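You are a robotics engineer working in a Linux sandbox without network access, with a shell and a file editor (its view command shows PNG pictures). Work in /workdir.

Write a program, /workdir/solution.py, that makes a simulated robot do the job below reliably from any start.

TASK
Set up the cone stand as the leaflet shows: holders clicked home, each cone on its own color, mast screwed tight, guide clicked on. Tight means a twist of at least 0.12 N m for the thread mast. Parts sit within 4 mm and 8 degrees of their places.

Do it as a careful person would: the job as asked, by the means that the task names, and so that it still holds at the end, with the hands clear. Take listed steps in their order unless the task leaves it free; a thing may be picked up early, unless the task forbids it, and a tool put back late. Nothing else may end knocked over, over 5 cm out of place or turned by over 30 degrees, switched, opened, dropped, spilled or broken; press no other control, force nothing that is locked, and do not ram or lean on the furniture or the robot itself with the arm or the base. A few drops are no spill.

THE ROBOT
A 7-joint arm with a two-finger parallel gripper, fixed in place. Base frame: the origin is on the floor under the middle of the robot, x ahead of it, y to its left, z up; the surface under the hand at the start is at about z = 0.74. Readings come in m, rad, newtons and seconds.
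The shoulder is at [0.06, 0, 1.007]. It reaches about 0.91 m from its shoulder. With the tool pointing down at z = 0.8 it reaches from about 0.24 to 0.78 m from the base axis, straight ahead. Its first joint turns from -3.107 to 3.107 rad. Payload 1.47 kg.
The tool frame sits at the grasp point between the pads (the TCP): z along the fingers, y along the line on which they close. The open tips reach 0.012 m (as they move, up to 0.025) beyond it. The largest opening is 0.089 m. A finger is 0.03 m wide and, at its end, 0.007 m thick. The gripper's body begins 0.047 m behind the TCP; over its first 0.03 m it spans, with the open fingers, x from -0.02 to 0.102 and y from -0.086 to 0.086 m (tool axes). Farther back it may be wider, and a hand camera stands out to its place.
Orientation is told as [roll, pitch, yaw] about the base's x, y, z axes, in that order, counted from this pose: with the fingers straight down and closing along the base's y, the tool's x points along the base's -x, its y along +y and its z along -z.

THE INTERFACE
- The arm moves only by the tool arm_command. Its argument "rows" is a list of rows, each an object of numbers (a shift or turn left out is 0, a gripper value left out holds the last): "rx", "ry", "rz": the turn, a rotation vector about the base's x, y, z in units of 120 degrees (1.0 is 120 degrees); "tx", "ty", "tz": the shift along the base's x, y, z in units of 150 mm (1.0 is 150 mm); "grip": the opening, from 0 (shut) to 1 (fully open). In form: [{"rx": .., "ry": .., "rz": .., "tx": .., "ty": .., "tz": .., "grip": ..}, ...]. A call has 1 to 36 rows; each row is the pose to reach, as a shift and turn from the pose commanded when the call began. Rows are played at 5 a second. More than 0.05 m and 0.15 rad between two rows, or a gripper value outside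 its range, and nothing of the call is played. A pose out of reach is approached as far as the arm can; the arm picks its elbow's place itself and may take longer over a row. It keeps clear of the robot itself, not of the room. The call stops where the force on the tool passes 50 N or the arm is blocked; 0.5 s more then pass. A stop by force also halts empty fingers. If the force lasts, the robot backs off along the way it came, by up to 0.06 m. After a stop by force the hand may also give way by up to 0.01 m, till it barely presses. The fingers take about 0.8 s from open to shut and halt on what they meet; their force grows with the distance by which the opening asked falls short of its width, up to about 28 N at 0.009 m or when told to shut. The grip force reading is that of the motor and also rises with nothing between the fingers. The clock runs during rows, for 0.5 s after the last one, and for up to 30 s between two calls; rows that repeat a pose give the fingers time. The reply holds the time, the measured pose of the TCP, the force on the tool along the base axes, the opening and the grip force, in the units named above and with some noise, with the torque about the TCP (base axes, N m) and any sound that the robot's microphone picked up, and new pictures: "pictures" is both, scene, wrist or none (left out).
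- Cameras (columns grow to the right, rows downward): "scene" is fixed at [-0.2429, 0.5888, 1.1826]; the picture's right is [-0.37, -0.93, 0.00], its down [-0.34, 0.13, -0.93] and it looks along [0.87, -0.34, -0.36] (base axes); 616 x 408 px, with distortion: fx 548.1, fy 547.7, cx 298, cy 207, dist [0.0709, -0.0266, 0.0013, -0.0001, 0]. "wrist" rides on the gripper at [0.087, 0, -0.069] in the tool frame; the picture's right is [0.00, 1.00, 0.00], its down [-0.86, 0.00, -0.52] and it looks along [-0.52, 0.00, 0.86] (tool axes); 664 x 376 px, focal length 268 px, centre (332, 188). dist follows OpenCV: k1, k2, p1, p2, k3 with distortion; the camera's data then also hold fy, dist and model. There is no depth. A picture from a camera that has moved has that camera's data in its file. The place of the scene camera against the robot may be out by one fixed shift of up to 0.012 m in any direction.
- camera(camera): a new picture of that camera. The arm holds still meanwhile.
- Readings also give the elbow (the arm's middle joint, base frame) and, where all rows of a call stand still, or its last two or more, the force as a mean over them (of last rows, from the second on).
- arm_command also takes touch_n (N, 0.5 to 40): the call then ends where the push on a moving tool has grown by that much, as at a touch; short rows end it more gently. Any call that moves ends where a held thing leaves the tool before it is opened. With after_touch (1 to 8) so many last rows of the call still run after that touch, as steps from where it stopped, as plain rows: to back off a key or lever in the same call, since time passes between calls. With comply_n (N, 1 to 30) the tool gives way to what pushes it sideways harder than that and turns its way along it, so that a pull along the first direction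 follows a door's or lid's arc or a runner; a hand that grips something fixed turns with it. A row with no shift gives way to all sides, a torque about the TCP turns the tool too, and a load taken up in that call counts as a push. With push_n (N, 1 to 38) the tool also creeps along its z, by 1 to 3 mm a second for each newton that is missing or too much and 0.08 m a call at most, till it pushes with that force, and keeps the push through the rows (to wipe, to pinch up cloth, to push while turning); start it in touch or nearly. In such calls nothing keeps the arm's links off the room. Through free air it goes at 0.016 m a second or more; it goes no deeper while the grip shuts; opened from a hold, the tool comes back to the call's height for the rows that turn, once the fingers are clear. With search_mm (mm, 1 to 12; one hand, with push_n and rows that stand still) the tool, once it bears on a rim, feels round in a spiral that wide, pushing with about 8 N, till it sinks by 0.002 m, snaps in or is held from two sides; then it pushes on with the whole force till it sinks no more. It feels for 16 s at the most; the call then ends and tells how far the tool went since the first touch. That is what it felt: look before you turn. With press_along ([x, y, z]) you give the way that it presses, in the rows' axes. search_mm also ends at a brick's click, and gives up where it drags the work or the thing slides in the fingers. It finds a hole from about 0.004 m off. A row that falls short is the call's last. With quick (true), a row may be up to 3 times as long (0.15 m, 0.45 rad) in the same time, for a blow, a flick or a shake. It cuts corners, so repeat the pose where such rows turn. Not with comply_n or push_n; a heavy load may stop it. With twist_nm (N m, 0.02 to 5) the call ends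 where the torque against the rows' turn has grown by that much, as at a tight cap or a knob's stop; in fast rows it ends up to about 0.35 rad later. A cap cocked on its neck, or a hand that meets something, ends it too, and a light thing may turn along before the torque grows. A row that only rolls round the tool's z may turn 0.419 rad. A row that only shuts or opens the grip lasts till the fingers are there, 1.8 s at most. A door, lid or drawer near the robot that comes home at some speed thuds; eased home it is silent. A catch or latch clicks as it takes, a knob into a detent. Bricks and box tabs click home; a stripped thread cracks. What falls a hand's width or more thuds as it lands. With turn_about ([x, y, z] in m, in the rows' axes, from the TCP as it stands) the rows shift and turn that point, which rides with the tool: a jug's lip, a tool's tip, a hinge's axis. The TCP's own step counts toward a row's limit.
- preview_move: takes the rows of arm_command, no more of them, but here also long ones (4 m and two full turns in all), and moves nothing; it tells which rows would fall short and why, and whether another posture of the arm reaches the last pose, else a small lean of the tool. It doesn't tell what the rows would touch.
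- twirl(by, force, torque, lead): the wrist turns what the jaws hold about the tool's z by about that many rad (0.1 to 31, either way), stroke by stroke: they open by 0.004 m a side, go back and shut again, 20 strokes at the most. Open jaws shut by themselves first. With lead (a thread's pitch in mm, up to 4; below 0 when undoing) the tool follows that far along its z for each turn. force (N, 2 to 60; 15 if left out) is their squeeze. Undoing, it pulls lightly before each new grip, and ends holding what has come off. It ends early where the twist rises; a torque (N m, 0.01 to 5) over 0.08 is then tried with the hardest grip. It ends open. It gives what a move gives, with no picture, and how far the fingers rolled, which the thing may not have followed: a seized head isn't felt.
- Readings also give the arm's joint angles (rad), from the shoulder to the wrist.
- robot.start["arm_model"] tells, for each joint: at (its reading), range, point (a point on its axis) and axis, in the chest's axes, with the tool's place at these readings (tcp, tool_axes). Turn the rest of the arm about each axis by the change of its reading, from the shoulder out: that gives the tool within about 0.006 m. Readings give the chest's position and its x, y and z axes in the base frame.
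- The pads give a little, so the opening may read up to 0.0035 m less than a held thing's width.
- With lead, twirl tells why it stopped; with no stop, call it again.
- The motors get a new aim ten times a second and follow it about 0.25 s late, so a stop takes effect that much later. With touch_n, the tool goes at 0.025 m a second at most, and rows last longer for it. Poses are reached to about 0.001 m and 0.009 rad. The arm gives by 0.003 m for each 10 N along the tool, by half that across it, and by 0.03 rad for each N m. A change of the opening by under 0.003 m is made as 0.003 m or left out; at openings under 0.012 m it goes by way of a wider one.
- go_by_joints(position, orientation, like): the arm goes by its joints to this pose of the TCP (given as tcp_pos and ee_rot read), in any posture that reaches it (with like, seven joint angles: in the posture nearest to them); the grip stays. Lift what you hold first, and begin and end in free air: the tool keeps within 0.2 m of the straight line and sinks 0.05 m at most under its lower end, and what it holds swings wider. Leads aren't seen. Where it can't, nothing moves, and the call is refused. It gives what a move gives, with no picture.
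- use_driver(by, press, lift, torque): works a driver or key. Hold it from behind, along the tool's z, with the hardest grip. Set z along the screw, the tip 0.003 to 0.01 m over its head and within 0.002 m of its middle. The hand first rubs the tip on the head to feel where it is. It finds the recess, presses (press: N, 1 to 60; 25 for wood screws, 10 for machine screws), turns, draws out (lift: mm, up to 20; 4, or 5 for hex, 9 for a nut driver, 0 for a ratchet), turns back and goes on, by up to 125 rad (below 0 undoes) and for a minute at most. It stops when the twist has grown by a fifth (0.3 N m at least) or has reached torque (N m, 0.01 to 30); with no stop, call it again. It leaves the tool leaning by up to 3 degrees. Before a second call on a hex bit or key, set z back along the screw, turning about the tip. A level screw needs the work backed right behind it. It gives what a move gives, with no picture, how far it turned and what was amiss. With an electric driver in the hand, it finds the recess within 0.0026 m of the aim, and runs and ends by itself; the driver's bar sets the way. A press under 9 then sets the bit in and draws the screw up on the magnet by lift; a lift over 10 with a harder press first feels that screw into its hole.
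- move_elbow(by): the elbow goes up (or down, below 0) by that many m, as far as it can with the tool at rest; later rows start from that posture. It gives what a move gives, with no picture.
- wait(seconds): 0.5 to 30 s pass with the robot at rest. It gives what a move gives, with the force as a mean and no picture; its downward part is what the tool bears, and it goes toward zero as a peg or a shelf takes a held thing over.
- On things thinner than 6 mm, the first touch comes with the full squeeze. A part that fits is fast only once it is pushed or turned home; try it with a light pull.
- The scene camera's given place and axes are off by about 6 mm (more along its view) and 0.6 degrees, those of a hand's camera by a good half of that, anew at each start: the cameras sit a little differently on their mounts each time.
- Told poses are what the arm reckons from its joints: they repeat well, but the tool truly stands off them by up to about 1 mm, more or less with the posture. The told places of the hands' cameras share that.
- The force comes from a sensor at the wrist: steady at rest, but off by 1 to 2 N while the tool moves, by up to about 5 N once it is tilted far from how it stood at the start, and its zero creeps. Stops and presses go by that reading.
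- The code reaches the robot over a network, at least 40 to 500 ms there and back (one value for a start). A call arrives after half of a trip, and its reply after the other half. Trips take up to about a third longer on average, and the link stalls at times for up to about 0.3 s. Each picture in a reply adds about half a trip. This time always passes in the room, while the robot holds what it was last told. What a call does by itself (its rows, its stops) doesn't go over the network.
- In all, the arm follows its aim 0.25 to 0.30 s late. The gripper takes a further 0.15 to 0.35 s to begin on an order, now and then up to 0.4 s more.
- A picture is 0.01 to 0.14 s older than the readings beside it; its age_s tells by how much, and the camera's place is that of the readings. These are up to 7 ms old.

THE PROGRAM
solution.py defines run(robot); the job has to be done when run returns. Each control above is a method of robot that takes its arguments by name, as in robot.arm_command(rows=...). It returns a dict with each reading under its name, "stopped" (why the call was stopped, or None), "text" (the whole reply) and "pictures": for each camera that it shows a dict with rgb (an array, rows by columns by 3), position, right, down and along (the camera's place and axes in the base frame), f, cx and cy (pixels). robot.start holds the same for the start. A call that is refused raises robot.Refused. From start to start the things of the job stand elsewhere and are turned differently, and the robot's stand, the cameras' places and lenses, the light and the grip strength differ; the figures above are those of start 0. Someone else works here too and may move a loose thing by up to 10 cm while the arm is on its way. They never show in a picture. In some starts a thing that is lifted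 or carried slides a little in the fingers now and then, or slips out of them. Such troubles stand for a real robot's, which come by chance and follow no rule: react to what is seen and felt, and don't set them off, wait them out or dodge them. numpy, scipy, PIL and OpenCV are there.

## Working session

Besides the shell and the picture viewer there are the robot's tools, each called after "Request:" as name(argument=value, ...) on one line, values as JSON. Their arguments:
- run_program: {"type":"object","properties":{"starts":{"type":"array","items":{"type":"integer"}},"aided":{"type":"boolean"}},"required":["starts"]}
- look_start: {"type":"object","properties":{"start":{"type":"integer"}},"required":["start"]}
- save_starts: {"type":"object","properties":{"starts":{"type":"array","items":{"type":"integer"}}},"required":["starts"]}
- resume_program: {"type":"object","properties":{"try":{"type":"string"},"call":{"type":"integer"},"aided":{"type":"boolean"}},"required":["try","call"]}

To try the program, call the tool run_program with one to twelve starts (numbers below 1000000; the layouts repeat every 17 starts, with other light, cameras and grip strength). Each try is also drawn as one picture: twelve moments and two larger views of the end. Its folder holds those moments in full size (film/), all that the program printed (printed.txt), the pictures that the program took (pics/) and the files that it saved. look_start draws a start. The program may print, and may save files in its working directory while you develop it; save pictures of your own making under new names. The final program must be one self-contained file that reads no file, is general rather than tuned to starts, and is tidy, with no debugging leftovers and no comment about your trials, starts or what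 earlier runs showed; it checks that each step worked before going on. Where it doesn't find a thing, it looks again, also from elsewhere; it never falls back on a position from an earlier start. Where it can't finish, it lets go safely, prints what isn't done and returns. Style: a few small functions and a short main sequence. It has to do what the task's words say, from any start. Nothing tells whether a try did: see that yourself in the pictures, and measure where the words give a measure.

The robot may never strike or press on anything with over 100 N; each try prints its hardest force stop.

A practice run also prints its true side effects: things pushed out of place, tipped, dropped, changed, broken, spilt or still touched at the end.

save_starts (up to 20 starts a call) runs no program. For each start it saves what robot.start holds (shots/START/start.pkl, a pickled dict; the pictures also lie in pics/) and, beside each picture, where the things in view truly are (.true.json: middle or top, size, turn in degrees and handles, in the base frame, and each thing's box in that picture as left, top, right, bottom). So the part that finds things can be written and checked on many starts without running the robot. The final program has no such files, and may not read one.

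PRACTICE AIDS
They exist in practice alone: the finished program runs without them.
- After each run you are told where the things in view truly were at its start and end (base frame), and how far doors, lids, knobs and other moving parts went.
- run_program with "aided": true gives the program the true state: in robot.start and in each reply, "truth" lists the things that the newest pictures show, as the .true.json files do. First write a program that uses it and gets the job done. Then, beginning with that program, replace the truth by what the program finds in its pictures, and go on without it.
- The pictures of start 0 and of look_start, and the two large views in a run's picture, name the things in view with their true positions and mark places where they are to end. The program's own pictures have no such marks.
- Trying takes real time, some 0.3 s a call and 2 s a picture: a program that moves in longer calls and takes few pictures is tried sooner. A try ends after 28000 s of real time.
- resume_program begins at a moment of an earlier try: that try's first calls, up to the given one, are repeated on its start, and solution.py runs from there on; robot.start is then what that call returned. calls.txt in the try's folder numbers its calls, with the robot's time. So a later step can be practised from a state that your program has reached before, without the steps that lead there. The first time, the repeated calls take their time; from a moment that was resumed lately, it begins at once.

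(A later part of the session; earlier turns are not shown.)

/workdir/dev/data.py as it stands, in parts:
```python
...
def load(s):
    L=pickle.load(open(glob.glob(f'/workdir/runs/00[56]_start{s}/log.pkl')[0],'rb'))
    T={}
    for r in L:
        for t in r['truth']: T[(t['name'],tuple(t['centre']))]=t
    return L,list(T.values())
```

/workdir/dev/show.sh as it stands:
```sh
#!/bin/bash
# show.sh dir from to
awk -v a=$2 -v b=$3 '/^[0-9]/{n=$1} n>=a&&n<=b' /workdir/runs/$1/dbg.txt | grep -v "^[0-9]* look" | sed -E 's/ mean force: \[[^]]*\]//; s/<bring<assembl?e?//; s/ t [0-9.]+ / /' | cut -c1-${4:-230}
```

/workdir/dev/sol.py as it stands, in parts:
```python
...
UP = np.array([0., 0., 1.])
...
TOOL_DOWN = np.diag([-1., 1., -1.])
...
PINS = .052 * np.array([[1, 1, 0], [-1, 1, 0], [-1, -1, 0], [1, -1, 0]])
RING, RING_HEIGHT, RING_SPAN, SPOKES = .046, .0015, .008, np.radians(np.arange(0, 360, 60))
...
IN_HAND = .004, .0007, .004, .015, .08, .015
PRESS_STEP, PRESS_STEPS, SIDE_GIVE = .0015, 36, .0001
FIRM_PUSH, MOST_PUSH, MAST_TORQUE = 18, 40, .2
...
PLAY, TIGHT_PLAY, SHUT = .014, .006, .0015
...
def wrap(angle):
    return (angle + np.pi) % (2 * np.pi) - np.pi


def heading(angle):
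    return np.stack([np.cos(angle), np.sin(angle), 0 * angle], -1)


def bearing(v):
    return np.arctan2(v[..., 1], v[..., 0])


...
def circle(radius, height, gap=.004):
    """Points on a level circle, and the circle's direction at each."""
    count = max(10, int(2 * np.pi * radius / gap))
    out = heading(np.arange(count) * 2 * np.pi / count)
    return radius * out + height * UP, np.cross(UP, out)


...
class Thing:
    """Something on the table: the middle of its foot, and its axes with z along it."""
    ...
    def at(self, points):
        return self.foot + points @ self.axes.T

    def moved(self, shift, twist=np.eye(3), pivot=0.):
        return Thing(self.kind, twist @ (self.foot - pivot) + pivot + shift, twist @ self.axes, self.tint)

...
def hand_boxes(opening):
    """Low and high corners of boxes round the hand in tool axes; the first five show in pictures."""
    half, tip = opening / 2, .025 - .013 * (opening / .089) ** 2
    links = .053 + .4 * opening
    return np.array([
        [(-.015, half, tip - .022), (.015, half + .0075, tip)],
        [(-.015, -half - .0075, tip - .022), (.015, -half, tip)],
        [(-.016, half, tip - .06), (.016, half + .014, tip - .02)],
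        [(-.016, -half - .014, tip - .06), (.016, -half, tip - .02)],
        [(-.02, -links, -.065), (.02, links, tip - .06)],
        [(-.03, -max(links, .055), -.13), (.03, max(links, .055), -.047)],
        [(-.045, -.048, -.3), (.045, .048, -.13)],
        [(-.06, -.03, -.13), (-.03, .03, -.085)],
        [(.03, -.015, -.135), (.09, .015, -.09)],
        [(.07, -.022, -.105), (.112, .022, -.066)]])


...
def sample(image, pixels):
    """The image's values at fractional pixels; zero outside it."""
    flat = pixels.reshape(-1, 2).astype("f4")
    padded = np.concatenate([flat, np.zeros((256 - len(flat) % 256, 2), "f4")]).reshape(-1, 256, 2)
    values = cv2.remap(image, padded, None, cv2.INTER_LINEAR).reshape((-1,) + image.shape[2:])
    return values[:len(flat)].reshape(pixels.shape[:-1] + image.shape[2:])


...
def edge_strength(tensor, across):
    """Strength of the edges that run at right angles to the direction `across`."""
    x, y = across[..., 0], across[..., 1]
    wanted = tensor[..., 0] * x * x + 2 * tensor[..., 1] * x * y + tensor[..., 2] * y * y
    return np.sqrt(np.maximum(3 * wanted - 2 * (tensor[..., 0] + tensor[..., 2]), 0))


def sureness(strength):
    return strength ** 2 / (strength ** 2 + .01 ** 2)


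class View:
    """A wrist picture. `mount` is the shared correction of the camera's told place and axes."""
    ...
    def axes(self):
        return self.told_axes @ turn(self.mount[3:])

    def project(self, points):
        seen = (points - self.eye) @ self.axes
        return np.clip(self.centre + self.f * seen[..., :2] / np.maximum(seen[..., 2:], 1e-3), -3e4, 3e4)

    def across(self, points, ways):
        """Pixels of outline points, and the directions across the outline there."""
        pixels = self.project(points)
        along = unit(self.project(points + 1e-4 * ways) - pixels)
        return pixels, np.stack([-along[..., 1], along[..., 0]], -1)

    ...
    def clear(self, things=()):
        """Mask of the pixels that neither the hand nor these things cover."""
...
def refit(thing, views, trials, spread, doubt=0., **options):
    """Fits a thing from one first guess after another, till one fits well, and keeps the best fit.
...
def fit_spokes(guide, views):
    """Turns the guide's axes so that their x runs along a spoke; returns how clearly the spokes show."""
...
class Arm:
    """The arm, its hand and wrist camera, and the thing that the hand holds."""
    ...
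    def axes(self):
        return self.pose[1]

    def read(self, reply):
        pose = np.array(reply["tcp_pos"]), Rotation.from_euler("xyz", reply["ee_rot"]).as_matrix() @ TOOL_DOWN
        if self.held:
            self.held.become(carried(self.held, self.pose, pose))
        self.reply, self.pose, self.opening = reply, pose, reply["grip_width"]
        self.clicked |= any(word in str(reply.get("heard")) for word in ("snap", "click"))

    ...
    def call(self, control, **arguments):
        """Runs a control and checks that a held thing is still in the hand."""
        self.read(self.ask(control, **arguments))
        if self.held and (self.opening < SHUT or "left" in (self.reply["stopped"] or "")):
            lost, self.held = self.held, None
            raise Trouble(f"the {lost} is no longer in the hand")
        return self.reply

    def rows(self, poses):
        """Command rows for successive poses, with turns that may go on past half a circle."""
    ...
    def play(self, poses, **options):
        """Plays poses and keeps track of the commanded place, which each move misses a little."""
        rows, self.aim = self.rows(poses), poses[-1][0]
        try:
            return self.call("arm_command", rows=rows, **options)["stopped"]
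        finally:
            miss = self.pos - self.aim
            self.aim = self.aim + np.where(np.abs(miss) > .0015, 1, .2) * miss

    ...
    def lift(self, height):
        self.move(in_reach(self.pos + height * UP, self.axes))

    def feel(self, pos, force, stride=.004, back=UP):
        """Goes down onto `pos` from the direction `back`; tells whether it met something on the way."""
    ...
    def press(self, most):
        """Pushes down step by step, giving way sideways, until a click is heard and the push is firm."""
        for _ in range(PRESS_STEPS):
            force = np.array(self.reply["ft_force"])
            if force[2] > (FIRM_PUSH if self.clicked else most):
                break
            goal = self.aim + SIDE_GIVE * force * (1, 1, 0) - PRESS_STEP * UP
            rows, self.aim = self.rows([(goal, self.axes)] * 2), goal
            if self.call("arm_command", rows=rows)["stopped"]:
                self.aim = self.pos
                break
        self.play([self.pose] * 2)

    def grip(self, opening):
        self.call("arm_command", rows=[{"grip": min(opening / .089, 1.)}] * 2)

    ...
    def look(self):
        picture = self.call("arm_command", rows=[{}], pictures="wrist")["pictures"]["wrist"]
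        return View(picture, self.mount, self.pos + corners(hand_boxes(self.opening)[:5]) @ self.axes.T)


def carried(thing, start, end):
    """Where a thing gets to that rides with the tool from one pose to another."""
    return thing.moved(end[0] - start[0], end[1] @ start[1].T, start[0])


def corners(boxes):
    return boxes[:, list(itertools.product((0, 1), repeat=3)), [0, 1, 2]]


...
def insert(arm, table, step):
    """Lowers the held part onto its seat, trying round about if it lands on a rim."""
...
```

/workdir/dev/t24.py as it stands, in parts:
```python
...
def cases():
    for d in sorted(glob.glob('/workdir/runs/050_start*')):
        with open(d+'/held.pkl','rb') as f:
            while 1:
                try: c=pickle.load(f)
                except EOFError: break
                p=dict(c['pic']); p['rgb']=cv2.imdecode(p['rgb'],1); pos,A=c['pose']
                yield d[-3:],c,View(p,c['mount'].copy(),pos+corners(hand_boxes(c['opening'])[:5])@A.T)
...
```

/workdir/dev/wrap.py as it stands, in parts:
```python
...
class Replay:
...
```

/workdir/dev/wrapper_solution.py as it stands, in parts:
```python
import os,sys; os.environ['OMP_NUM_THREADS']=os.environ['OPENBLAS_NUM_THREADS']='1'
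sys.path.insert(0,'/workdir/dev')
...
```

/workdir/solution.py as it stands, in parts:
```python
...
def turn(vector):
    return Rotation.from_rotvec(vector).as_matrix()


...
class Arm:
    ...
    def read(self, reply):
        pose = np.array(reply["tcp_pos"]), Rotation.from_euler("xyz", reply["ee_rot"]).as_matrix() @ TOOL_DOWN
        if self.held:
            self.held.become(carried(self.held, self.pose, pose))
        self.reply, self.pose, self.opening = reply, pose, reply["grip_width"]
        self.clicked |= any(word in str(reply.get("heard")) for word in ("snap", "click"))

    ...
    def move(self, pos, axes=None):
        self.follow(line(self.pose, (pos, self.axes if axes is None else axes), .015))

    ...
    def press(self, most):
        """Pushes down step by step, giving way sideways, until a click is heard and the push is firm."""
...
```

View /workdir/runs/051_start811/film.png

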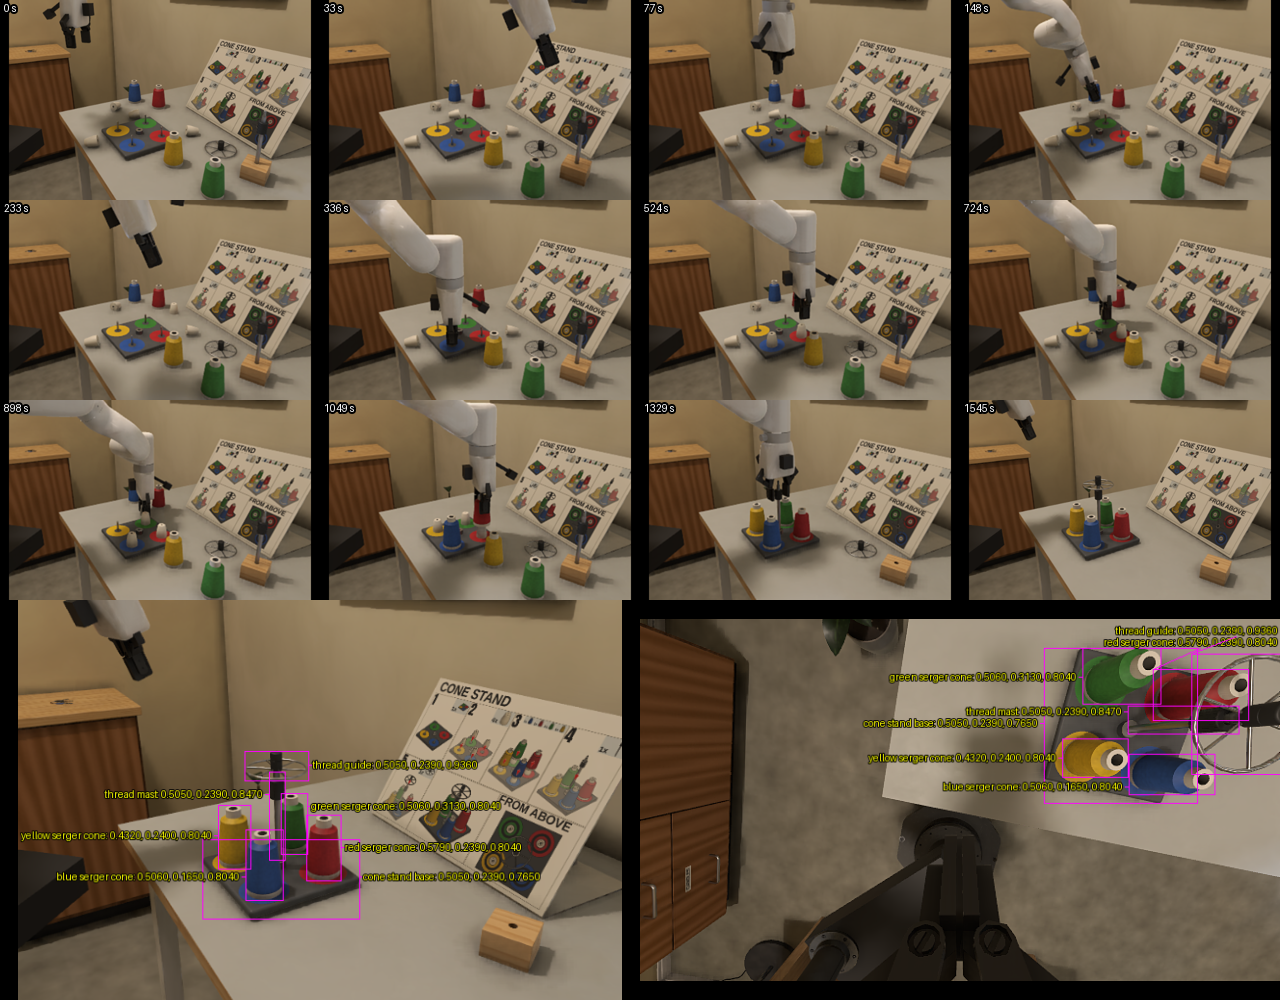

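```bash
cd /workdir/dev; grep -n "def fit_spokes" -A28 sol.py; grep -n "SPOKES" sol.py
cat > t29.py <<'EOF'
import numpy as np,re
from t24 import cases
from sol import *
end={'700':(-46,-165,-142),'701':(-59,122,94),'702':(-45,-164,-138),'703':(-43,-161,163),'704':(135,-105,-125),'705':(-139,-138,-143),'706':(-140,-85,-86),'707':(138,76,38),'708':(-48,-107,-136),'709':(-45,-106,-131),'710':(-54,179,140),'711':(-46,-108,-140)}
m=lambda a:(a+30)%60-30
for d,c,v in cases():
    k,_,_,tint=c['prior']
    if k!='guide': continue
    g=Thing(k,*c['post'],tint); b0=np.degrees(bearing(g.axes[:,0])); q=fit_spokes(g,[v]); b1=np.degrees(bearing(g.axes[:,0]))
    print(d,c['n'],'believed %.1f measured in hand %.1f (q %.2f)  true end %.1f  base %.1f'%(m(b0-end[d][0]),m(b1-end[d][0]),q,m(end[d][1]-end[d][0]),end[d][0]))
EOF
python3 t29.py
```

```text
453:def fit_spokes(guide, views):
454-    """Turns the guide's axes so that their x runs along a spoke; returns how clearly the spokes show."""
455-    turns = np.radians(np.arange(0, 60, 2))
456-    ways = heading(turns[:, None, None] + SPOKES[:, None]) @ guide.axes.T
457-    points = guide.at(RING_HEIGHT * UP) + np.linspace(.3, .9, 14)[:, None] * RING * ways
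458-    evidence, count = 0, 30
459-    for view in views:
460-        pixels, across = view.across(points, ways)
461-        shown = sample(view.clear(), pixels)
462-        evidence, count = evidence + (view.rough_edges(pixels, across) * shown).sum((1, 2)), count + shown.sum((1, 2))
463-    wave = np.mean(evidence / count * np.exp(1j * len(SPOKES) * turns))
464-    guide.axes = guide.axes @ turn(np.angle(wave) / len(SPOKES) * UP)
465-    return 4 * abs(wave)
466-
467-
468-def matched_points(views):
469-    """Points in space at which features of two views meet."""
470-    sift, features, points = cv2.SIFT_create(contrastThreshold=.02), [], [np.zeros((0, 3))]
471-    for view in views:
472-        marks, looks = sift.detectAndCompute(cv2.cvtColor(view.raw, cv2.COLOR_RGB2GRAY), view.clear().astype("u1"))
473-        if len(marks) > 1:
474-            rays = np.c_[(cv2.KeyPoint_convert(marks) - view.centre) / view.f, np.ones(len(marks))]
475-            features.append((view.eye, unit(rays @ view.axes.T), looks))
476-    for (eye, rays, looks), (eye2, rays2, looks2) in itertools.combinations(features, 2):
477-        matches = cv2.BFMatcher().knnMatch(looks, looks2, k=2)
478-        pairs = np.array([(best.queryIdx, best.trainIdx) for best, second in matches
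479-                          if best.distance < .8 * second.distance], int).reshape(-1, 2)
480-        first, second = rays[pairs[:, 0]], rays2[pairs[:, 1]]
481-        normal = np.cross(first, second)
18:RING, RING_HEIGHT, RING_SPAN, SPOKES = .046, .0015, .008, np.radians(np.arange(0, 360, 60))
456:    ways = heading(turns[:, None, None] + SPOKES[:, None]) @ guide.axes.T
463:    wave = np.mean(evidence / count * np.exp(1j * len(SPOKES) * turns))
464:    guide.axes = guide.axes @ turn(np.angle(wave) / len(SPOKES) * UP)
1072:    for spin in square + (SPOKES if thing.kind == "guide" else AROUND):
1115:    gaps = SPOKES + SPOKES[1] / 2
700 463 believed 0.4 measured in hand 1.2 (q 0.38)  true end 1.0  base -46.0
700 465 believed 0.4 measured in hand 2.1 (q 0.42)  true end 1.0  base -46.0
701 420 believed -0.6 measured in hand -5.7 (q 0.26)  true end 1.0  base -59.0
701 422 believed -0.6 measured in hand -5.0 (q 0.17)  true end 1.0  base -59.0
702 410 believed -0.2 measured in hand 6.0 (q 0.29)  true end 1.0  base -45.0
702 412 believed -0.2 measured in hand 6.6 (q 0.30)  true end 1.0  base -45.0
703 689 believed 0.2 measured in hand -1.0 (q 0.30)  true end 2.0  base -43.0
703 691 believed 0.2 measured in hand -0.6 (q 0.30)  true end 2.0  base -43.0
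704 522 believed 0.1 measured in hand 1.3 (q 0.29)  true end 0.0  base 135.0
704 524 believed 0.1 measured in hand -1.4 (q 0.26)  true end 0.0  base 135.0
705 479 believed -0.1 measured in hand -0.6 (q 0.25)  true end 1.0  base -139.0
705 481 believed -0.1 measured in hand -1.0 (q 0.31)  true end 1.0  base -139.0
705 484 believed -0.1 measured in hand -1.2 (q 0.34)  true end 1.0  base -139.0
705 486 believed -0.1 measured in hand 0.8 (q 0.34)  true end 1.0  base -139.0
705 489 believed -0.1 measured in hand -0.3 (q 0.33)  true end 1.0  base -139.0
705 491 believed -0.0 measured in hand 2.5 (q 0.32)  true end 1.0  base -139.0
705 494 believed -0.0 measured in hand 1.6 (q 0.34)  true end 1.0  base -139.0
705 497 believed 0.1 measured in hand 2.5 (q 0.31)  true end 1.0  base -139.0
705 500 believed 0.1 measured in hand 1.9 (q 0.34)  true end 1.0  base -139.0
706 471 believed -0.1 measured in hand 0.1 (q 0.35)  true end -5.0  base -140.0
706 473 believed 0.0 measured in hand 3.3 (q 0.22)  true end -5.0  base -140.0
707 688 believed 0.1 measured in hand -1.6 (q 0.26)  true end -2.0  base 138.0
707 690 believed 0.1 measured in hand -3.5 (q 0.29)  true end -2.0  base 138.0
708 488 believed -0.7 measured in hand 1.8 (q 0.26)  true end 1.0  base -48.0
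708 490 believed -0.7 measured in hand -1.9 (q 0.23)  true end 1.0  base -48.0
709 484 believed -0.0 measured in hand 0.9 (q 0.34)  true end -1.0  base -45.0
709 486 believed -0.0 measured in hand -0.4 (q 0.40)  true end -1.0  base -45.0
710 509 believed -0.6 measured in hand -3.6 (q 0.18)  true end -7.0  base -54.0
710 511 believed -0.6 measured in hand -5.3 (q 0.13)  true end -7.0  base -54.0
711 398 believed -0.4 measured in hand 1.1 (q 0.37)  true end -2.0  base -46.0
711 400 believed -0.2 measured in hand 3.2 (q 0.36)  true end -2.0  base -46.0
```

```bash
cd /workdir/dev; grep -n "SHAPES = " -B3 -A22 sol.py | cut -c1-150
cat > t30.py <<'EOF'
import numpy as np,re,wrap,pickle,cv2
from t24 import cases
from sol import *
end={'700':(-46,-165,-142),'701':(-59,122,94),'702':(-45,-164,-138),'703':(-43,-161,163),'704':(135,-105,-125),'705':(-139,-138,-143),'706':(-140,-85,-86),'707':(138,76,38),'708':(-48,-107,-136),'709':(-45,-106,-131),'710':(-54,179,140),'711':(-46,-108,-140)}
m=lambda a:(a+30)%60-30
def pose(r): return np.array(r['tcp_pos']),Rotation.from_euler('xyz',r['ee_rot']).as_matrix()@TOOL_DOWN
seen=set(); OUT=[]
for d,c,v in cases():
    if c['prior'][0]!='guide' or d in seen: continue
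    seen.add(d); R=wrap.Replay('/workdir/runs/050_start'+d); n=c['n']
    while not(R.L[n][0]=='arm_command' and R.L[n][1]['rows'][0].get('grip')==0): n-=1
    g=carried(Thing(*c['prior']),c['pose'],pose(R.L[n][2])); k=n
    while not(isinstance(R.L[k][2],dict) and R.L[k][2].get('pictures')): k-=1
    r=R.get(k); p=pose(r); OUT.append((d,g.foot,g.axes,r['pictures']['wrist'],c['mount'],p,r['grip_width'],end[d][2]))
    print(d,n,k,'table error %.1f'%m(end[d][2]-np.degrees(bearing(g.axes[:,0]))),'end error',m(end[d][1]-end[d][0]))
pickle.dump(OUT,open('g.pkl','wb'))
ims=[]
for d,foot,axes,pic,mount,p,w,t in OUT:
    v=View(pic,mount,p[0]+corners(hand_boxes(w)[:5])@p[1].T); x,y=v.project(foot).round().astype(int); im=np.pad(pic['rgb'],((120,120),(0,0),(0,0)))[y+20:y+200,x-110:x+110].copy(); cv2.putText(im,d,(2,14),0,.5,(255,0,0)); ims.append(im)
cv2.imwrite('g.png',cv2.resize(np.vstack([np.hstack(ims[i:i+4]) for i in (0,4,8)]),None,fx=1.4,fy=1.4)[...,::-1])
EOF
python3 t30.py
```

```text
171-
172-KNOB = [(4.8, 121.8), (10.8, 121.8), (10.8, 150), (5, 150.6), (5, 165.2), (2.8, 165.2), (2.8, 178.6)]
173-KNOB_RIMS = [(10.8, 121.8), (10.3, 150.6), (5.1, 165.2), (2.8, 177.8)]
174:SHAPES = {
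175-    "base": Shape([(11.6, 0), (11.6, 13.1)], [(11.6, 13.1), (4.4, 13.1)], discs=(38, 11.7)),
176-    "holder": Shape([(16.6, 0), (16.6, 12), (11.9, 38), (10, 40)], [(3.5, 0), (16.6, 0), (10, 40), (3, 40)],
177-                    .017, [(0, 0), (100, .0185), (180, .04)]),
178-    "cone": Shape([(26, 0), (25, 2), (27.2, 9.5), (21, 75.7), (12.3, 84), (12.1, 93.8)],
179-                  [(26, 0), (27.2, 9.5), (21, 75.7), (12.3, 84), (12.1, 93.8), (6.6, 93.8)],
180-                  .035, [(0, 0), (95, .0278)]),
181-    "mast": Shape([(2.5, 0), (3, 1), (3, 7), (3.8, 8), (3.8, 12.6), (4.6, 12.6)] + KNOB, [(2.5, 0)] + KNOB_RIMS,
182-                  .135, [(0, .0055), (87, .0045)]),
183-    "knob": Shape([(4.8, 100)] + KNOB, KNOB_RIMS, .135),
184-    "guide": Shape([(8.4, 0), (8.4, 26.7)], [(8.4, 0), (8.4, 26.7), (46, 1.5), (46, 1.5)],
185-                   .02, [(0, 0), (146, .027)], wire=1.9),
186-    "block": Shape([(42, 0), (42, 40)], [(42, 40), (28, 40), (14, 40)]),
187-}
188-
189-
190-class Thing:
191-    """Something on the table: the middle of its foot, and its axes with z along it."""
192-
193-    def __init__(self, kind, foot, axes=np.eye(3), tint=None):
194-        self.kind, self.shape, self.foot, self.axes, self.tint = kind, SHAPES[kind], foot, axes, tint
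195-
196-    def __str__(self):Traceback (most recent call last):
  File "/workdir/dev/t30.py", line 10, in <module>
    seen.add(d); R=wrap.Replay('/workdir/runs/050_start'+d); n=c['n']
                   ^^^^^^^^^^^
AttributeError: 'function' object has no attribute 'Replay'
```

View /workdir/dev/g.png

```text
The path /workdir/dev/g.png does not exist. Please provide a valid path.
```

```bash
cd /workdir/dev; sed -i 's/import numpy as np,re,wrap,pickle,cv2/import numpy as np,re,pickle,cv2,wrap as W/; s/wrap.Replay/W.Replay/' t30.py; python3 t30.py
```

```text
700 459 456 table error 0.1 end error 1
701 416 413 table error -0.4 end error 1
702 406 403 table error -1.4 end error 1
703 685 682 table error -0.9 end error 2
704 518 515 table error 1.2 end error 0
705 475 472 table error 0.1 end error 1
706 467 464 table error 1.4 end error -5
707 684 681 table error -0.8 end error -2
708 484 481 table error -0.4 end error 1
709 480 477 table error 1.2 end error -1
710 505 502 table error -0.4 end error -7
711 394 391 table error -0.6 end error -2
```

```bash
cd /workdir/dev; for a in "050_start710 509 535" "050_start706 471 495" "050_start704 522 545"; do echo "== $a"; ./show.sh $a 190 | grep -v "measure_base\|q 0.00" | sed -E 's/q357 \[[^]]*\]//' | head -24; done
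```

```text
== 050_start710 509 535
    fit measure_held guide [0.5097 0.365  0.9612] d [-0.5 -1.   0.3] turn 1.0 tilt 1.1 q 0.71
510 move<line_up<insert 4  [0.511, 0.3668, 0.9754] F [-0.3, 0.1, -0.6] w 0.0175 28.3 
    fit measure_held guide [0.5107 0.3657 0.9429] d [-0.1 -0.1 -0.1] turn 0.9 tilt 0.3 q 0.82
512 feel<insert 19 {'touch_n': 15} [0.5104, 0.3669, 0.9556] F [-3.6, -2.8, 7.0] w 0.0175 28.3 
513 feel<insert 2  [0.5103, 0.3669, 0.9558] F [-0.9, -0.5, 0.4] w 0.0175 27.8 
514 press 2  [0.5103, 0.3669, 0.9557] F [-0.8, -0.8, 1.9] w 0.0175 28.2 
515 press 2  [0.5103, 0.367, 0.9556] F [-1.6, -1.4, 5.0] w 0.0175 27.6 
516 press 2  [0.5101, 0.3669, 0.9556] F [-0.5, -0.4, 5.6] w 0.0175 27.9 
517 press 2  [0.5103, 0.367, 0.9556] F [-2.6, -2.5, 9.2] w 0.0175 27.6 
518 press 2  [0.5103, 0.3669, 0.9555] F [-1.9, -1.4, 10.0] w 0.0175 27.9 
519 press 2  [0.5103, 0.3669, 0.9555] F [-2.6, -2.3, 12.6] w 0.0175 28.2 
520 press 2  [0.5101, 0.3669, 0.9555] F [-1.0, -1.0, 13.3] w 0.0175 28.1 
521 press 2  [0.5102, 0.3669, 0.9554] F [-1.6, -1.7, 16.3] w 0.0175 28.3 
522 press 2  [0.5102, 0.3669, 0.9554] F [-2.2, -2.1, 17.6] w 0.0175 27.7 
523 press 2  [0.5102, 0.3669, 0.9553] F [-2.8, -2.6, 18.9] w 0.0175 27.6 
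524 press 2  [0.5101, 0.3669, 0.9551] F [-2.0, -2.3, 20.8] w 0.0175 27.2 
525 press 2  [0.5105, 0.3668, 0.9544] F [-2.4, -2.5, 21.6] w 0.0175 28.1 
526 press 2  [0.5101, 0.3668, 0.9527] F [-3.1, -3.0, 21.6] w 0.0175 28.0  heard: snap
527 press 2  [0.5102, 0.3668, 0.9527] F [-0.1, -0.2, 0.4] w 0.0175 27.7 
528 grip<let_go 2  [0.5103, 0.3669, 0.9526] F [-0.3, 0.0, -0.3] w 0.0317 0.0 
529 move<let_go 7  [0.5104, 0.3675, 1.0228] F [-0.2, -0.3, -0.3] w 0.0317 0.0 
    fit sits guide [0.5105 0.3659 0.9253] d [0.2 0.2 2.8] turn 0.6 tilt 0.6 q 0.73
532 rise_clear<survey 9  [0.5103, 0.3676, 1.0795] F [-0.3, 0.0, -0.2] w 0.0317 0.2 
533 jump<rise_clear<survey 0  [0.4314, 0.3031, 1.0594] F [0.0, 0.4, -0.2] w 0.0317 0.0 
== 050_start706 471 495
    fit measure_held guide [0.4119 0.3828 0.9649] d [-1.1 -0.8  4.4] turn 0.7 tilt 1.0 q 0.51
    fit measure_held guide [0.409  0.3825 0.961 ] d [-2.9 -0.3 -3.9] turn 4.9 tilt 4.0 q 0.72
472 move<line_up<insert 4  [0.4154, 0.383, 0.9753] F [-0.5, 0.2, -0.3] w 0.0176 27.2 
    fit measure_held guide [0.4138 0.3833 0.9417] d [ 0.2  0.2 -0.6] turn 0.7 tilt 0.4 q 0.65
474 feel<insert 19 {'touch_n': 15} [0.4157, 0.3841, 0.957] F [-3.1, -2.9, 10.4] w 0.0176 28.2 
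475 feel<insert 2  [0.4156, 0.384, 0.9571] F [-0.8, -0.2, 1.0] w 0.0176 28.2 
476 press 2  [0.4155, 0.384, 0.957] F [-0.5, -0.3, 2.6] w 0.0176 28.4 
477 press 2  [0.4156, 0.3842, 0.957] F [-1.3, -1.0, 5.9] w 0.0176 27.6 
478 press 2  [0.4156, 0.3842, 0.957] F [-1.8, -1.7, 7.9] w 0.0176 28.0 
479 press 2  [0.4156, 0.3843, 0.957] F [-2.7, -3.0, 11.0] w 0.0176 28.1 
480 press 2  [0.4155, 0.3843, 0.9569] F [-3.6, -3.8, 12.8] w 0.0176 28.0 
481 press 2  [0.4154, 0.3842, 0.9569] F [-3.3, -2.2, 15.5] w 0.0176 27.6 
482 press 2  [0.4154, 0.3842, 0.9568] F [-3.7, -3.0, 17.2] w 0.0176 27.9 
483 press 2  [0.4157, 0.3843, 0.9558] F [-2.6, -2.5, 18.1] w 0.0176 27.9 
484 press 2  [0.4157, 0.3843, 0.9557] F [-2.9, -2.8, 19.5] w 0.0176 27.5 
485 press 2  [0.4153, 0.3845, 0.954] F [-1.1, -1.0, 18.8] w 0.0176 28.2 
486 press 2  [0.4154, 0.3846, 0.9535] F [-1.5, -1.7, 20.2] w 0.0176 28.2 
487 press 2  [0.4154, 0.3846, 0.9535] F [-2.1, -2.2, 21.8] w 0.0176 28.1 
488 press 2  [0.4157, 0.3845, 0.9533] F [-3.0, -3.8, 25.0] w 0.0176 28.1 
489 press 2  [0.4156, 0.3844, 0.9532] F [-2.2, -3.1, 26.2] w 0.0176 27.9 
490 press 2  [0.4157, 0.3844, 0.953] F [-3.4, -3.0, 29.0] w 0.0176 28.2 
491 press 2  [0.4152, 0.384, 0.952] F [-2.5, -2.7, 29.1] w 0.0176 27.3  heard: snap
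492 press 2  [0.4152, 0.3841, 0.952] F [0.3, 0.3, 0.8] w 0.0176 28.4 
493 grip<let_go 2  [0.4153, 0.3842, 0.952] F [-0.5, 0.0, 0.3] w 0.0317 0.1 
== 050_start704 522 545
    fit measure_held guide [0.4613 0.3639 0.9592] d [-0.8 -0.5 -0.2] turn 0.6 tilt 0.8 q 0.86
523 move<line_up<insert 4  [0.4634, 0.364, 0.9746] F [-1.2, 0.2, 0.7] w 0.018 27.3 
    fit measure_held guide [0.4623 0.3638 0.9413] d [ 0.   0.5 -0.3] turn 0.1 tilt 0.8 q 0.87
525 feel<insert 19 {'touch_n': 15} [0.4627, 0.3645, 0.9551] F [-3.6, -2.3, 8.9] w 0.018 28.0 
526 feel<insert 2  [0.4626, 0.3645, 0.9553] F [-1.6, -0.2, 1.5] w 0.018 27.3 
527 press 2  [0.4626, 0.3645, 0.9552] F [-1.6, -0.2, 3.0] w 0.018 28.0 
528 press 2  [0.4626, 0.3646, 0.9551] F [-2.3, -1.2, 6.6] w 0.018 27.9 
529 press 2  [0.4627, 0.3646, 0.9551] F [-2.9, -1.7, 7.8] w 0.018 27.7 
530 press 2  [0.4626, 0.3645, 0.9551] F [-2.2, -0.7, 10.3] w 0.018 27.8 
531 press 2  [0.4624, 0.3646, 0.955] F [-1.5, -1.1, 11.5] w 0.018 28.4 
532 press 2  [0.4625, 0.3646, 0.955] F [-2.5, -2.4, 14.5] w 0.018 27.9 
533 press 2  [0.4625, 0.3646, 0.955] F [-3.1, -2.9, 16.1] w 0.018 27.0 
534 press 2  [0.4625, 0.3645, 0.9549] F [-3.1, -2.6, 18.1] w 0.018 27.8 
535 press 2  [0.4628, 0.3645, 0.9544] F [-3.2, -2.9, 18.8] w 0.018 28.1 
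536 press 2  [0.463, 0.3644, 0.9534] F [-2.2, -1.3, 19.2] w 0.018 28.4 
537 press 2  [0.4629, 0.3647, 0.9524] F [-2.3, -1.4, 19.2] w 0.018 28.3 
538 press 2  [0.4627, 0.3648, 0.9516] F [-1.6, -1.8, 20.6] w 0.018 27.8 
539 press 2  [0.4626, 0.3647, 0.9515] F [-1.1, -0.9, 22.5] w 0.018 27.2 
540 press 2  [0.4627, 0.3647, 0.9515] F [-2.3, -0.9, 24.2] w 0.018 27.8 
541 press 2  [0.4627, 0.3648, 0.9514] F [-2.5, -2.1, 27.0] w 0.018 28.0 
542 press 2  [0.4627, 0.3648, 0.9513] F [-3.0, -2.8, 28.6] w 0.018 27.9 
543 press 2  [0.4625, 0.3643, 0.9503] F [-3.4, -3.5, 30.3] w 0.018 28.2  heard: snap
544 press 2  [0.4628, 0.3643, 0.9503] F [-0.5, 0.3, 1.4] w 0.018 27.6 
545 grip<let_go 2  [0.4628, 0.3643, 0.9502] F [-0.9, 0.0, 0.9] w 0.0319 0.0 
```

```bash
cd /workdir/dev; cat > t31.py <<'EOF'
import numpy as np,cv2
from t24 import cases
from sol import *
ims={}
for d,c,v in cases():
    if c['prior'][0]!='guide' or d not in('710','706','704','701'): continue
    g=Thing('guide',*c['post'],'dark'); im=cv2.resize(v.raw,None,fx=2,fy=2,interpolation=cv2.INTER_CUBIC)
    for s in SPOKES:
        for r in np.linspace(.3,1,8):
            p=(v.project(g.at(RING_HEIGHT*UP+r*RING*heading(s)))+.5)*2-.5; cv2.circle(im,tuple(np.round(p).astype(int)),2,(255,0,255),-1)
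    im=im[250:752,330:1000].copy(); cv2.putText(im,d,(2,24),0,.8,(255,0,0),2); ims[d]=im
L=list(ims.values()); cv2.imwrite('g2.png',np.vstack([np.hstack(L[:2]),np.hstack(L[2:])])[...,::-1])
EOF
python3 t31.py
```

```text
(no output)
```

View /workdir/dev/g2.png

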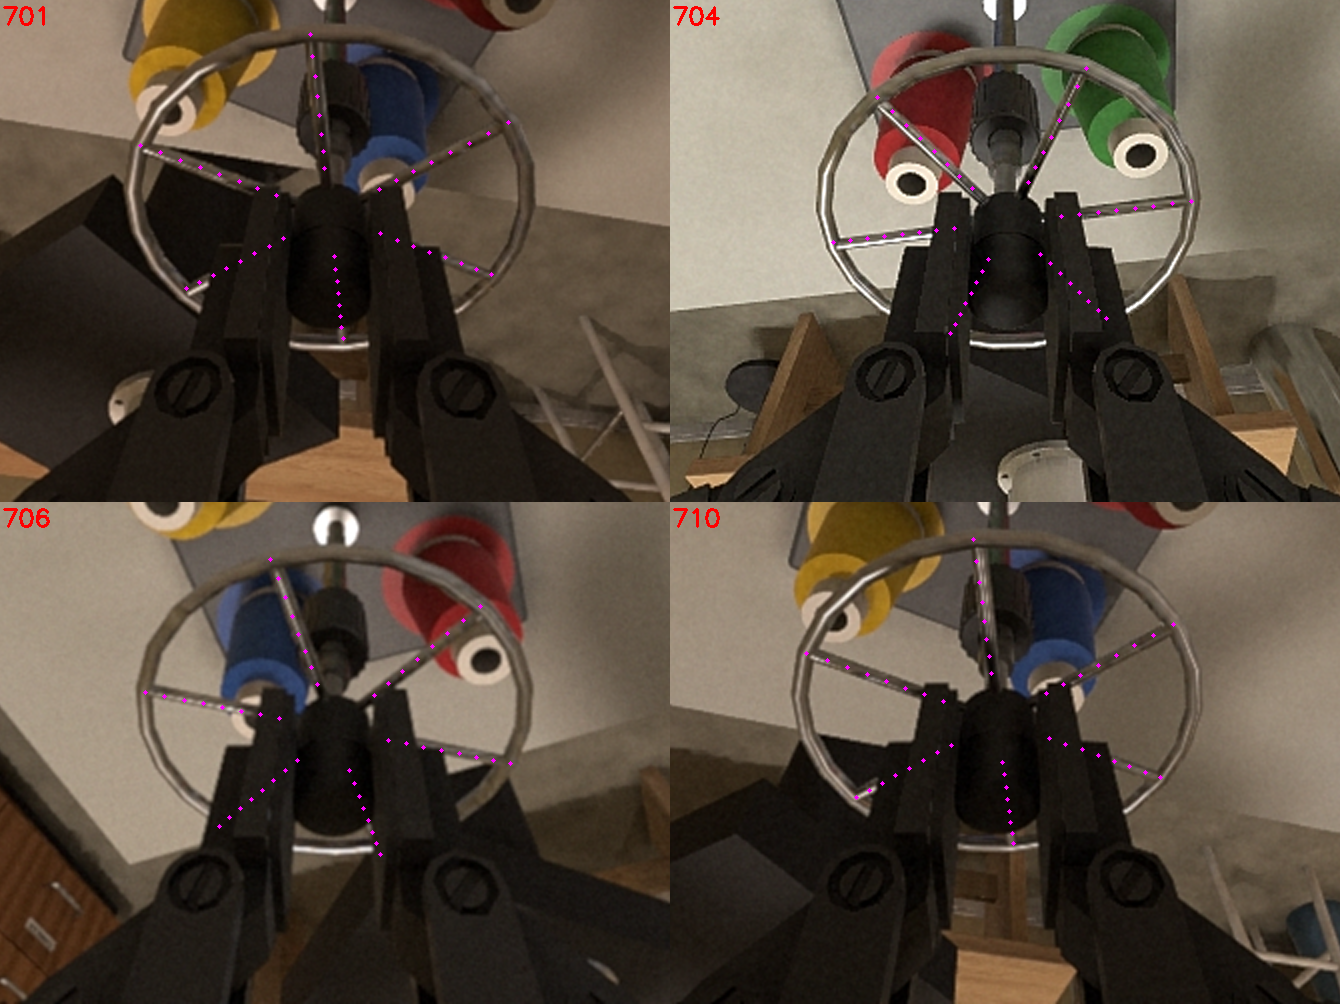

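```bash
cd /workdir/dev; cat > probe.py <<'EOF'
import os,sys; os.environ['OMP_NUM_THREADS']=os.environ['OPENBLAS_NUM_THREADS']='1'
sys.path.insert(0,'/workdir/dev')
import pickle,numpy as np,cv2,wrap as W
from sol import *
def spin(g,v):
    """precise spoke angle: symmetric edge pairs"""
    turns=np.radians(np.arange(-15,15.1,.25)); ways=heading(turns[:,None,None]+SPOKES[:,None])@g.axes.T
    pts=g.at(RING_HEIGHT*UP)+np.linspace(.5,.9,14)[:,None]*RING*ways; side=np.cross(g.axis,ways); e=0
    for s in -1,1:
        px,ac=v.across(pts+s*.0013*side,ways); e=e+(sureness(edge_strength(sample(v.tensor,px),ac))*sample(v.clear(),px)).sum((1,2))
    e=np.convolve(e,np.ones(9),'same'); return np.degrees(turns[e.argmax()])
def run(robot):
    best=None
    for d in os.listdir('/workdir/runs'):
        if not d.startswith('050'): continue
        with open(f'/workdir/runs/{d}/held.pkl','rb') as f:
            while 1:
                try: c=pickle.load(f)
                except EOFError: break
                e=np.linalg.norm(c['pose'][0]-robot.start['tcp_pos'])
                if c['prior'][0]=='guide' and (best is None or e<=best[0]): best=e,c
    c=best[1]; arm=Arm(robot); arm.mount[:]=c['mount']; g=arm.held=Thing('guide',*c['post'],'dark')
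    def show(tag):
        v=arm.look(); t=g.moved(0.); q=refit(t,[v],[g.moved(s*UP) for s in(0,.003,-.003)],IN_HAND,frame=arm.axes)
        print(tag,'spin %.1f q %.2f'%(spin(t,v),q),((t.foot-g.foot)*1e3).round(1),arm.pos,arm.reply['ft_force'],arm.reply['moment'],np.degrees(arm.reply['ee_rot']).round(1),arm.clicked)
    show('before')
    arm.feel(arm.pos-.025*UP,15,.0015); show('felt')
    for k in range(PRESS_STEPS):
        force=np.array(arm.reply['ft_force'])
        if force[2]>(FIRM_PUSH if arm.clicked else 40): break
        goal=arm.aim+SIDE_GIVE*force*(1,1,0)-PRESS_STEP*UP
        rows,arm.aim=arm.rows([(goal,arm.axes)]*2),goal; arm.call('arm_command',rows=rows); 
        if k%2 or arm.clicked: show(f'press {k}')
    arm.play([arm.pose]*2); show('relaxed')
    arm.held=None; arm.grip(arm.opening+PLAY); show('open'); arm.lift(.03); show('lifted')
EOF
cp probe.py ../solution.py
```

```text
(no output)
```

Request:
resume_program(try="050_start710", call=511)

```text
start 710: the program ran to its end; ended at 1220 s after 28 calls; force stops 0; side effects: none; picture: runs/052_start710/film.png
truly, at the start (base frame, m): cone stand base middle [0.51, 0.366, 0.765], turned -54.0 degrees; yellow serger cone middle [0.701, 0.411, 0.787], turned -172.0 degrees; green serger cone middle [0.582, 0.075, 0.787], turned -132.0 degrees; red serger cone middle [0.383, 0.609, 0.787], turned 147.0 degrees; blue serger cone middle [0.327, 0.466, 0.787], turned 73.0 degrees; thread mast middle [0.809, 0.26, 0.835], turned -157.0 degrees; thread guide middle [0.605, 0.209, 0.754], turned 140.0 degrees; cone holder middle [0.466, 0.189, 0.755], turned -22.0 degrees; cone holder middle [0.284, 0.349, 0.755], turned -29.0 degrees; cone holder middle [0.239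, 0.522, 0.755], turned -22.0 degrees; cone holder middle [0.743, 0.175, 0.755], turned -22.0 degrees
truly, at the end (base frame, m): cone stand base middle [0.51, 0.366, 0.765], turned -54.0 degrees; yellow serger cone middle [0.437, 0.378, 0.804], turned -165.0 degrees; green serger cone middle [0.522, 0.438, 0.804], turned -107.0 degrees; red serger cone middle [0.583, 0.354, 0.804], turned 122.0 degrees; blue serger cone middle [0.498, 0.293, 0.804], turned 50.0 degrees; thread mast middle [0.51, 0.366, 0.847], turned -136.0 degrees; thread guide middle [0.51, 0.366, 0.936], turned 179.0 degrees; cone holder middle [0.522, 0.438, 0.777], turned -45.0 degrees; leaflet middle [0.745, 0.615, 0.873], turned -43.0 degrees; mast block middle [0.809, 0.26, 0.76], turned -67.0 degrees
before spin -1.0 q 0.83 [-0.   0.   0.2] [0.5111 0.367  0.9755] [-0.3, 0.1, -0.7] [0.01, -0.06, -0.02] [   0.1    0.  -119.9] False
felt spin -5.2 q 0.72 [ 0.3 -0.1  0.6] [0.5104 0.3671 0.9555] [-0.6, -0.4, 0.2] [0.06, -0.04, -0.02] [   0.     0.  -119.8] False
press 1 spin -5.0 q 0.77 [ 0.  -0.3  1. ] [0.5103 0.367  0.9554] [-0.3, -0.3, 3.8] [0.07, -0.02, -0.02] [   0.1    0.2 -119.9] False
press 3 spin -5.2 q 0.81 [ 0.1 -0.3  1. ] [0.5104 0.3671 0.9553] [-1.4, -1.4, 7.8] [0.02, 0.05, -0.02] [   0.1    0.2 -119.9] False
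press 5 spin -5.2 q 0.78 [0.4 0.3 0.8] [0.5104 0.3671 0.9553] [-2.6, -2.6, 12.1] [0.01, 0.1, -0.02] [   0.2    0.3 -119.9] False
press 7 spin -5.5 q 0.75 [0.2 0.1 0.5] [0.5103 0.367  0.9552] [-1.9, -2.0, 15.3] [0.0, 0.04, -0.02] [   0.4    0.6 -119.9] False
press 9 spin -5.5 q 0.81 [ 0.2 -0.4  0.9] [0.5102 0.367  0.9551] [-1.8, -2.1, 19.0] [0.02, 0.03, -0.02] [   0.5    0.9 -119.9] False
press 11 spin -6.2 q 0.83 [-0.2 -0.5  2.5] [0.5102 0.3668 0.9526] [-2.9, -2.8, 19.9] [0.01, 0.05, 0.04] [   0.4    0.9 -119.8] True
relaxed spin -6.2 q 0.78 [-0.2 -0.3  2.4] [0.5104 0.3669 0.9526] [-0.4, -0.2, -0.4] [0.1, -0.14, 0.06] [   0.1    0.1 -119.7] True
open spin -6.2 q 0.81 [-0.4 -0.5  2.4] [0.5103 0.3669 0.9524] [-0.2, -0.2, -0.2] [0.06, -0.03, -0.02] [  -0.1   -0.4 -119.7] True
lifted spin -6.2 q 0.80 [-0.1 -0.4  2.1] [0.5102 0.3668 0.9818] [-0.1, -0.2, -0.3] [0.06, -0.02, -0.02] [  -0.1   -0.4 -119.7] True
```

```bash
cd /workdir/dev; cp sol_v5.py ../solution.py
```

```text
(no output)
```

```bash
cd /workdir/dev; python3 - <<'EOF'
s=open('probe.py').read()
i=s.index("    show('before')")
s=s[:i]+'''    show('before')
    arm.feel(arm.pos-.025*UP,15,.0015); show('felt')
    def twist(a):
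        T=turn(np.radians(a)*UP); arm.move(g.foot+T@(arm.pos-g.foot),T@arm.axes); show(f'turned {a}')
    twist(5); twist(15)
    arm.press(40); show('pressed')
    twist(-3); twist(-3)
    arm.held=None; arm.grip(arm.opening+PLAY); show('open'); arm.lift(.03); show('lifted')
'''
open('probe2.py','w').write(s)
EOF
cp probe2.py ../solution.py
```

```text
(no output)
```

Request:
resume_program(try="050_start710", call=511)

```text
start 710: the program ran to its end; ended at 1223 s after 30 calls; force stops 0; side effects: none; picture: runs/053_start710/film.png
truly, at the start (base frame, m): cone stand base middle [0.51, 0.366, 0.765], turned -54.0 degrees; yellow serger cone middle [0.701, 0.411, 0.787], turned -172.0 degrees; green serger cone middle [0.582, 0.075, 0.787], turned -132.0 degrees; red serger cone middle [0.383, 0.609, 0.787], turned 147.0 degrees; blue serger cone middle [0.327, 0.466, 0.787], turned 73.0 degrees; thread mast middle [0.809, 0.26, 0.835], turned -157.0 degrees; thread guide middle [0.605, 0.209, 0.754], turned 140.0 degrees; cone holder middle [0.466, 0.189, 0.755], turned -22.0 degrees; cone holder middle [0.284, 0.349, 0.755], turned -29.0 degrees; cone holder middle [0.239, 0.522, 0.755], turned -22.0 degrees; cone holder middle [0.743, 0.175, 0.755], turned -22.0 degrees
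truly, at the end (base frame, m): cone stand base middle [0.51, 0.366, 0.765], turned -54.0 degrees; yellow serger cone middle [0.437, 0.378, 0.804], turned -165.0 degrees; green serger cone middle [0.522, 0.438, 0.804], turned -107.0 degrees; red serger cone middle [0.583, 0.354, 0.804], turned 122.0 degrees; blue serger cone middle [0.498, 0.293, 0.804], turned 50.0 degrees; thread mast middle [0.51, 0.366, 0.847], turned -136.0 degrees; thread guide middle [0.51, 0.366, 0.936], turned -165.0 degrees; cone holder middle [0.522, 0.438, 0.777], turned -45.0 degrees; leaflet middle [0.745, 0.615, 0.873], turned -43.0 degrees; mast block middle [0.809, 0.26, 0.76], turned -67.0 degrees
before spin -1.0 q 0.85 [0.3 0.1 0.2] [0.5111 0.367  0.9755] [-0.4, -0.1, -0.7] [0.04, -0.07, -0.02] [   0.1    0.  -119.9] False
felt spin -5.0 q 0.71 [0.5 0.2 0.9] [0.5103 0.3669 0.9554] [-1.2, -1.0, 2.2] [0.1, -0.04, -0.02] [   0.     0.1 -119.9] False
turned 5 spin -4.8 q 0.78 [0.4 0.3 1. ] [0.5098 0.3665 0.9555] [-0.1, 0.1, 2.1] [0.09, -0.11, -0.02] [  -0.1   -0.1 -114.9] False
turned 15 spin -5.0 q 0.81 [0.4 0.5 1. ] [0.5096 0.3663 0.9555] [-0.3, -0.1, -0.4] [0.05, -0.06, -0.02] [   0.    -0.1 -100.1] False
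pressed spin -6.5 q 0.82 [ 0.2 -0.1  2.4] [0.5101 0.367  0.9526] [-0.1, -0.6, -0.3] [0.13, -0.2, 0.05] [  0.1  -0.1 -99.5] True
turned -3 spin -6.2 q 0.81 [ 0.1 -0.2  2.5] [0.5103 0.3668 0.9527] [-0.1, -0.4, -0.2] [-0.09, -0.14, 0.08] [  -0.2   -0.2 -102.8] True
turned -3 spin -5.0 q 0.81 [ 0.4 -0.2  2.2] [0.5104 0.3668 0.9527] [-0.3, -0.4, -0.4] [0.02, -0.18, 0.09] [  -0.4    0.2 -105.8] True
open spin -5.2 q 0.82 [ 0.2 -0.4  2.5] [0.5103 0.3669 0.9527] [-0.3, -0.2, -0.5] [0.05, -0.06, -0.02] [   0.    -0.1 -105.8] True
lifted spin -5.8 q 0.79 [ 0.  -0.3  2.2] [0.5096 0.3668 0.982 ] [-0.2, -0.1, -0.3] [0.03, -0.04, -0.02] [   0.    -0.1 -105.8] True
```

```bash
cd /workdir/dev; cp sol_v5.py ../solution.py
```

```text
(no output)
```

```bash
cd /workdir; for d in runs/051_start*; do cmp -s $d/solution.py solution.py || echo "differs $d"; done; echo compared; grep -nE "open\(|pickle|truth|/workdir|import " solution.py; grep -c "" solution.py; cat runs/051_start*/printed.txt | sort | uniq -c
cd dev; cat > t32.py <<'EOF'
import numpy as np
from sol import PINS
# base x,y,turn; yellow, green, red, blue; mast xy; guide xy, turn
D={800:(.53,.234,-45,.457,.234,.53,.306,.604,.234,.53,.16,.53,.234,-105),
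801:(.424,.269,-45,.351,.269,.424,.342,.498,.269,.425,.195,.424,.269,139),
802:(.476,.14,-46,.402,.141,.477,.214,.55,.139,.475,.067,.476,.14,-166),
803:(.422,.263,-60,.351,.283,.441,.335,.493,.244,.403,.193,.422,.263,122),
804:(.495,.198,-45,.421,.199,.496,.272,.569,.198,.495,.125,.495,.198,-160),
805:(.62,.322,-43,.547,.32,.618,.395,.693,.325,.622,.249,.62,.322,-159),
806:(.462,.365,135,.536,.366,.463,.292,.388,.365,.462,.44,.462,.365,-110),
807:(.516,.245,-139,.521,.318,.589,.239,.51,.171,.443,.25,.516,.245,-139),
808:(.413,.383,-140,.419,.457,.487,.378,.406,.31,.341,.389,.413,.383,-22),
809:(.596,.294,138,.67,.299,.601,.221,.523,.29,.593,.368,.596,.294,75),
810:(.344,.343,-48,.271,.347,.349,.416,.418,.339,.339,.269,.344,.343,-108),
811:(.505,.239,-45,.432,.24,.506,.313,.579,.239,.506,.165,.505,.239,-112)}
p=abs(PINS[0][0]); want=np.array([[-p,-p],[-p,p],[p,p],[p,-p]])
for s,d in D.items():
    a=np.radians(d[2]); R=np.array([[np.cos(a),-np.sin(a)],[np.sin(a),np.cos(a)]]); c=(np.reshape(d[3:11],(4,2))-d[:2])@R
    print(s,'cones off pins, mm',(np.linalg.norm(c-want,axis=1)*1e3).round(1),'mast/guide off %.1f'%(1e3*np.hypot(d[11]-d[0],d[12]-d[1])),'spokes',(d[13]-d[2]+30)%60-30)
EOF
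python3 t32.py
```

```text
compared
2:import collections
3:import contextlib
4:import itertools
6:import cv2
7:import numpy as np
8:from scipy.spatial import ConvexHull
9:from scipy.spatial.transform import Rotation
1425
      1 Looking again: the guide is no longer in the hand.
      3 Looking again: the holder is no longer in the hand.
      1 Looking again: the holder is not where it was.
      1 Looking again: the red cone is not where it was.
      1 Looking again: the yellow cone is no longer in the hand.
     12 The cone stand is set up.
800 cones off pins, mm [0.5 1.5 0.5 0.5] mast/guide off 0.0 spokes 0
801 cones off pins, mm [0.5 0.5 0.5 1.1] mast/guide off 0.0 spokes 4
802 cones off pins, mm [0.6 0.6 0.6 0.6] mast/guide off 0.0 spokes 0
803 cones off pins, mm [1. 1. 0. 1.] mast/guide off 0.0 spokes 2
804 cones off pins, mm [1.1 1.1 0.5 0.5] mast/guide off 0.0 spokes 5
805 cones off pins, mm [0.8 0.8 0.7 0.8] mast/guide off 0.0 spokes 4
806 cones off pins, mm [1.1 1.1 0.5 1.5] mast/guide off 0.0 spokes -5
807 cones off pins, mm [0.4 0.9 1.1 0.4] mast/guide off 0.0 spokes 0
808 cones off pins, mm [0.8 1.6 0.6 1.3] mast/guide off 0.0 spokes -2
809 cones off pins, mm [1.3 1.2 0.5 1. ] mast/guide off 0.0 spokes -3
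810 cones off pins, mm [0.5 1.2 0.6 1.3] mast/guide off 0.0 spokes 0
811 cones off pins, mm [1.1 1.1 0.5 1.1] mast/guide off 0.0 spokes -7
```

```bash
cd /workdir; cmp solution.py runs/051_start811/solution.py && cmp solution.py dev/sol_v5.py && echo identical; python3 -c "import solution; print(callable(solution.run))"; grep -H "Looking again" runs/051_start*/printed.txt
```

```text
identical
True
runs/051_start802/printed.txt:Looking again: the red cone is not where it was.
runs/051_start802/printed.txt:Looking again: the yellow cone is no longer in the hand.
runs/051_start807/printed.txt:Looking again: the holder is no longer in the hand.
runs/051_start810/printed.txt:Looking again: the holder is not where it was.
runs/051_start811/printed.txt:Looking again: the holder is no longer in the hand.
runs/051_start811/printed.txt:Looking again: the holder is no longer in the hand.
runs/051_start811/printed.txt:Looking again: the guide is no longer in the hand.
```

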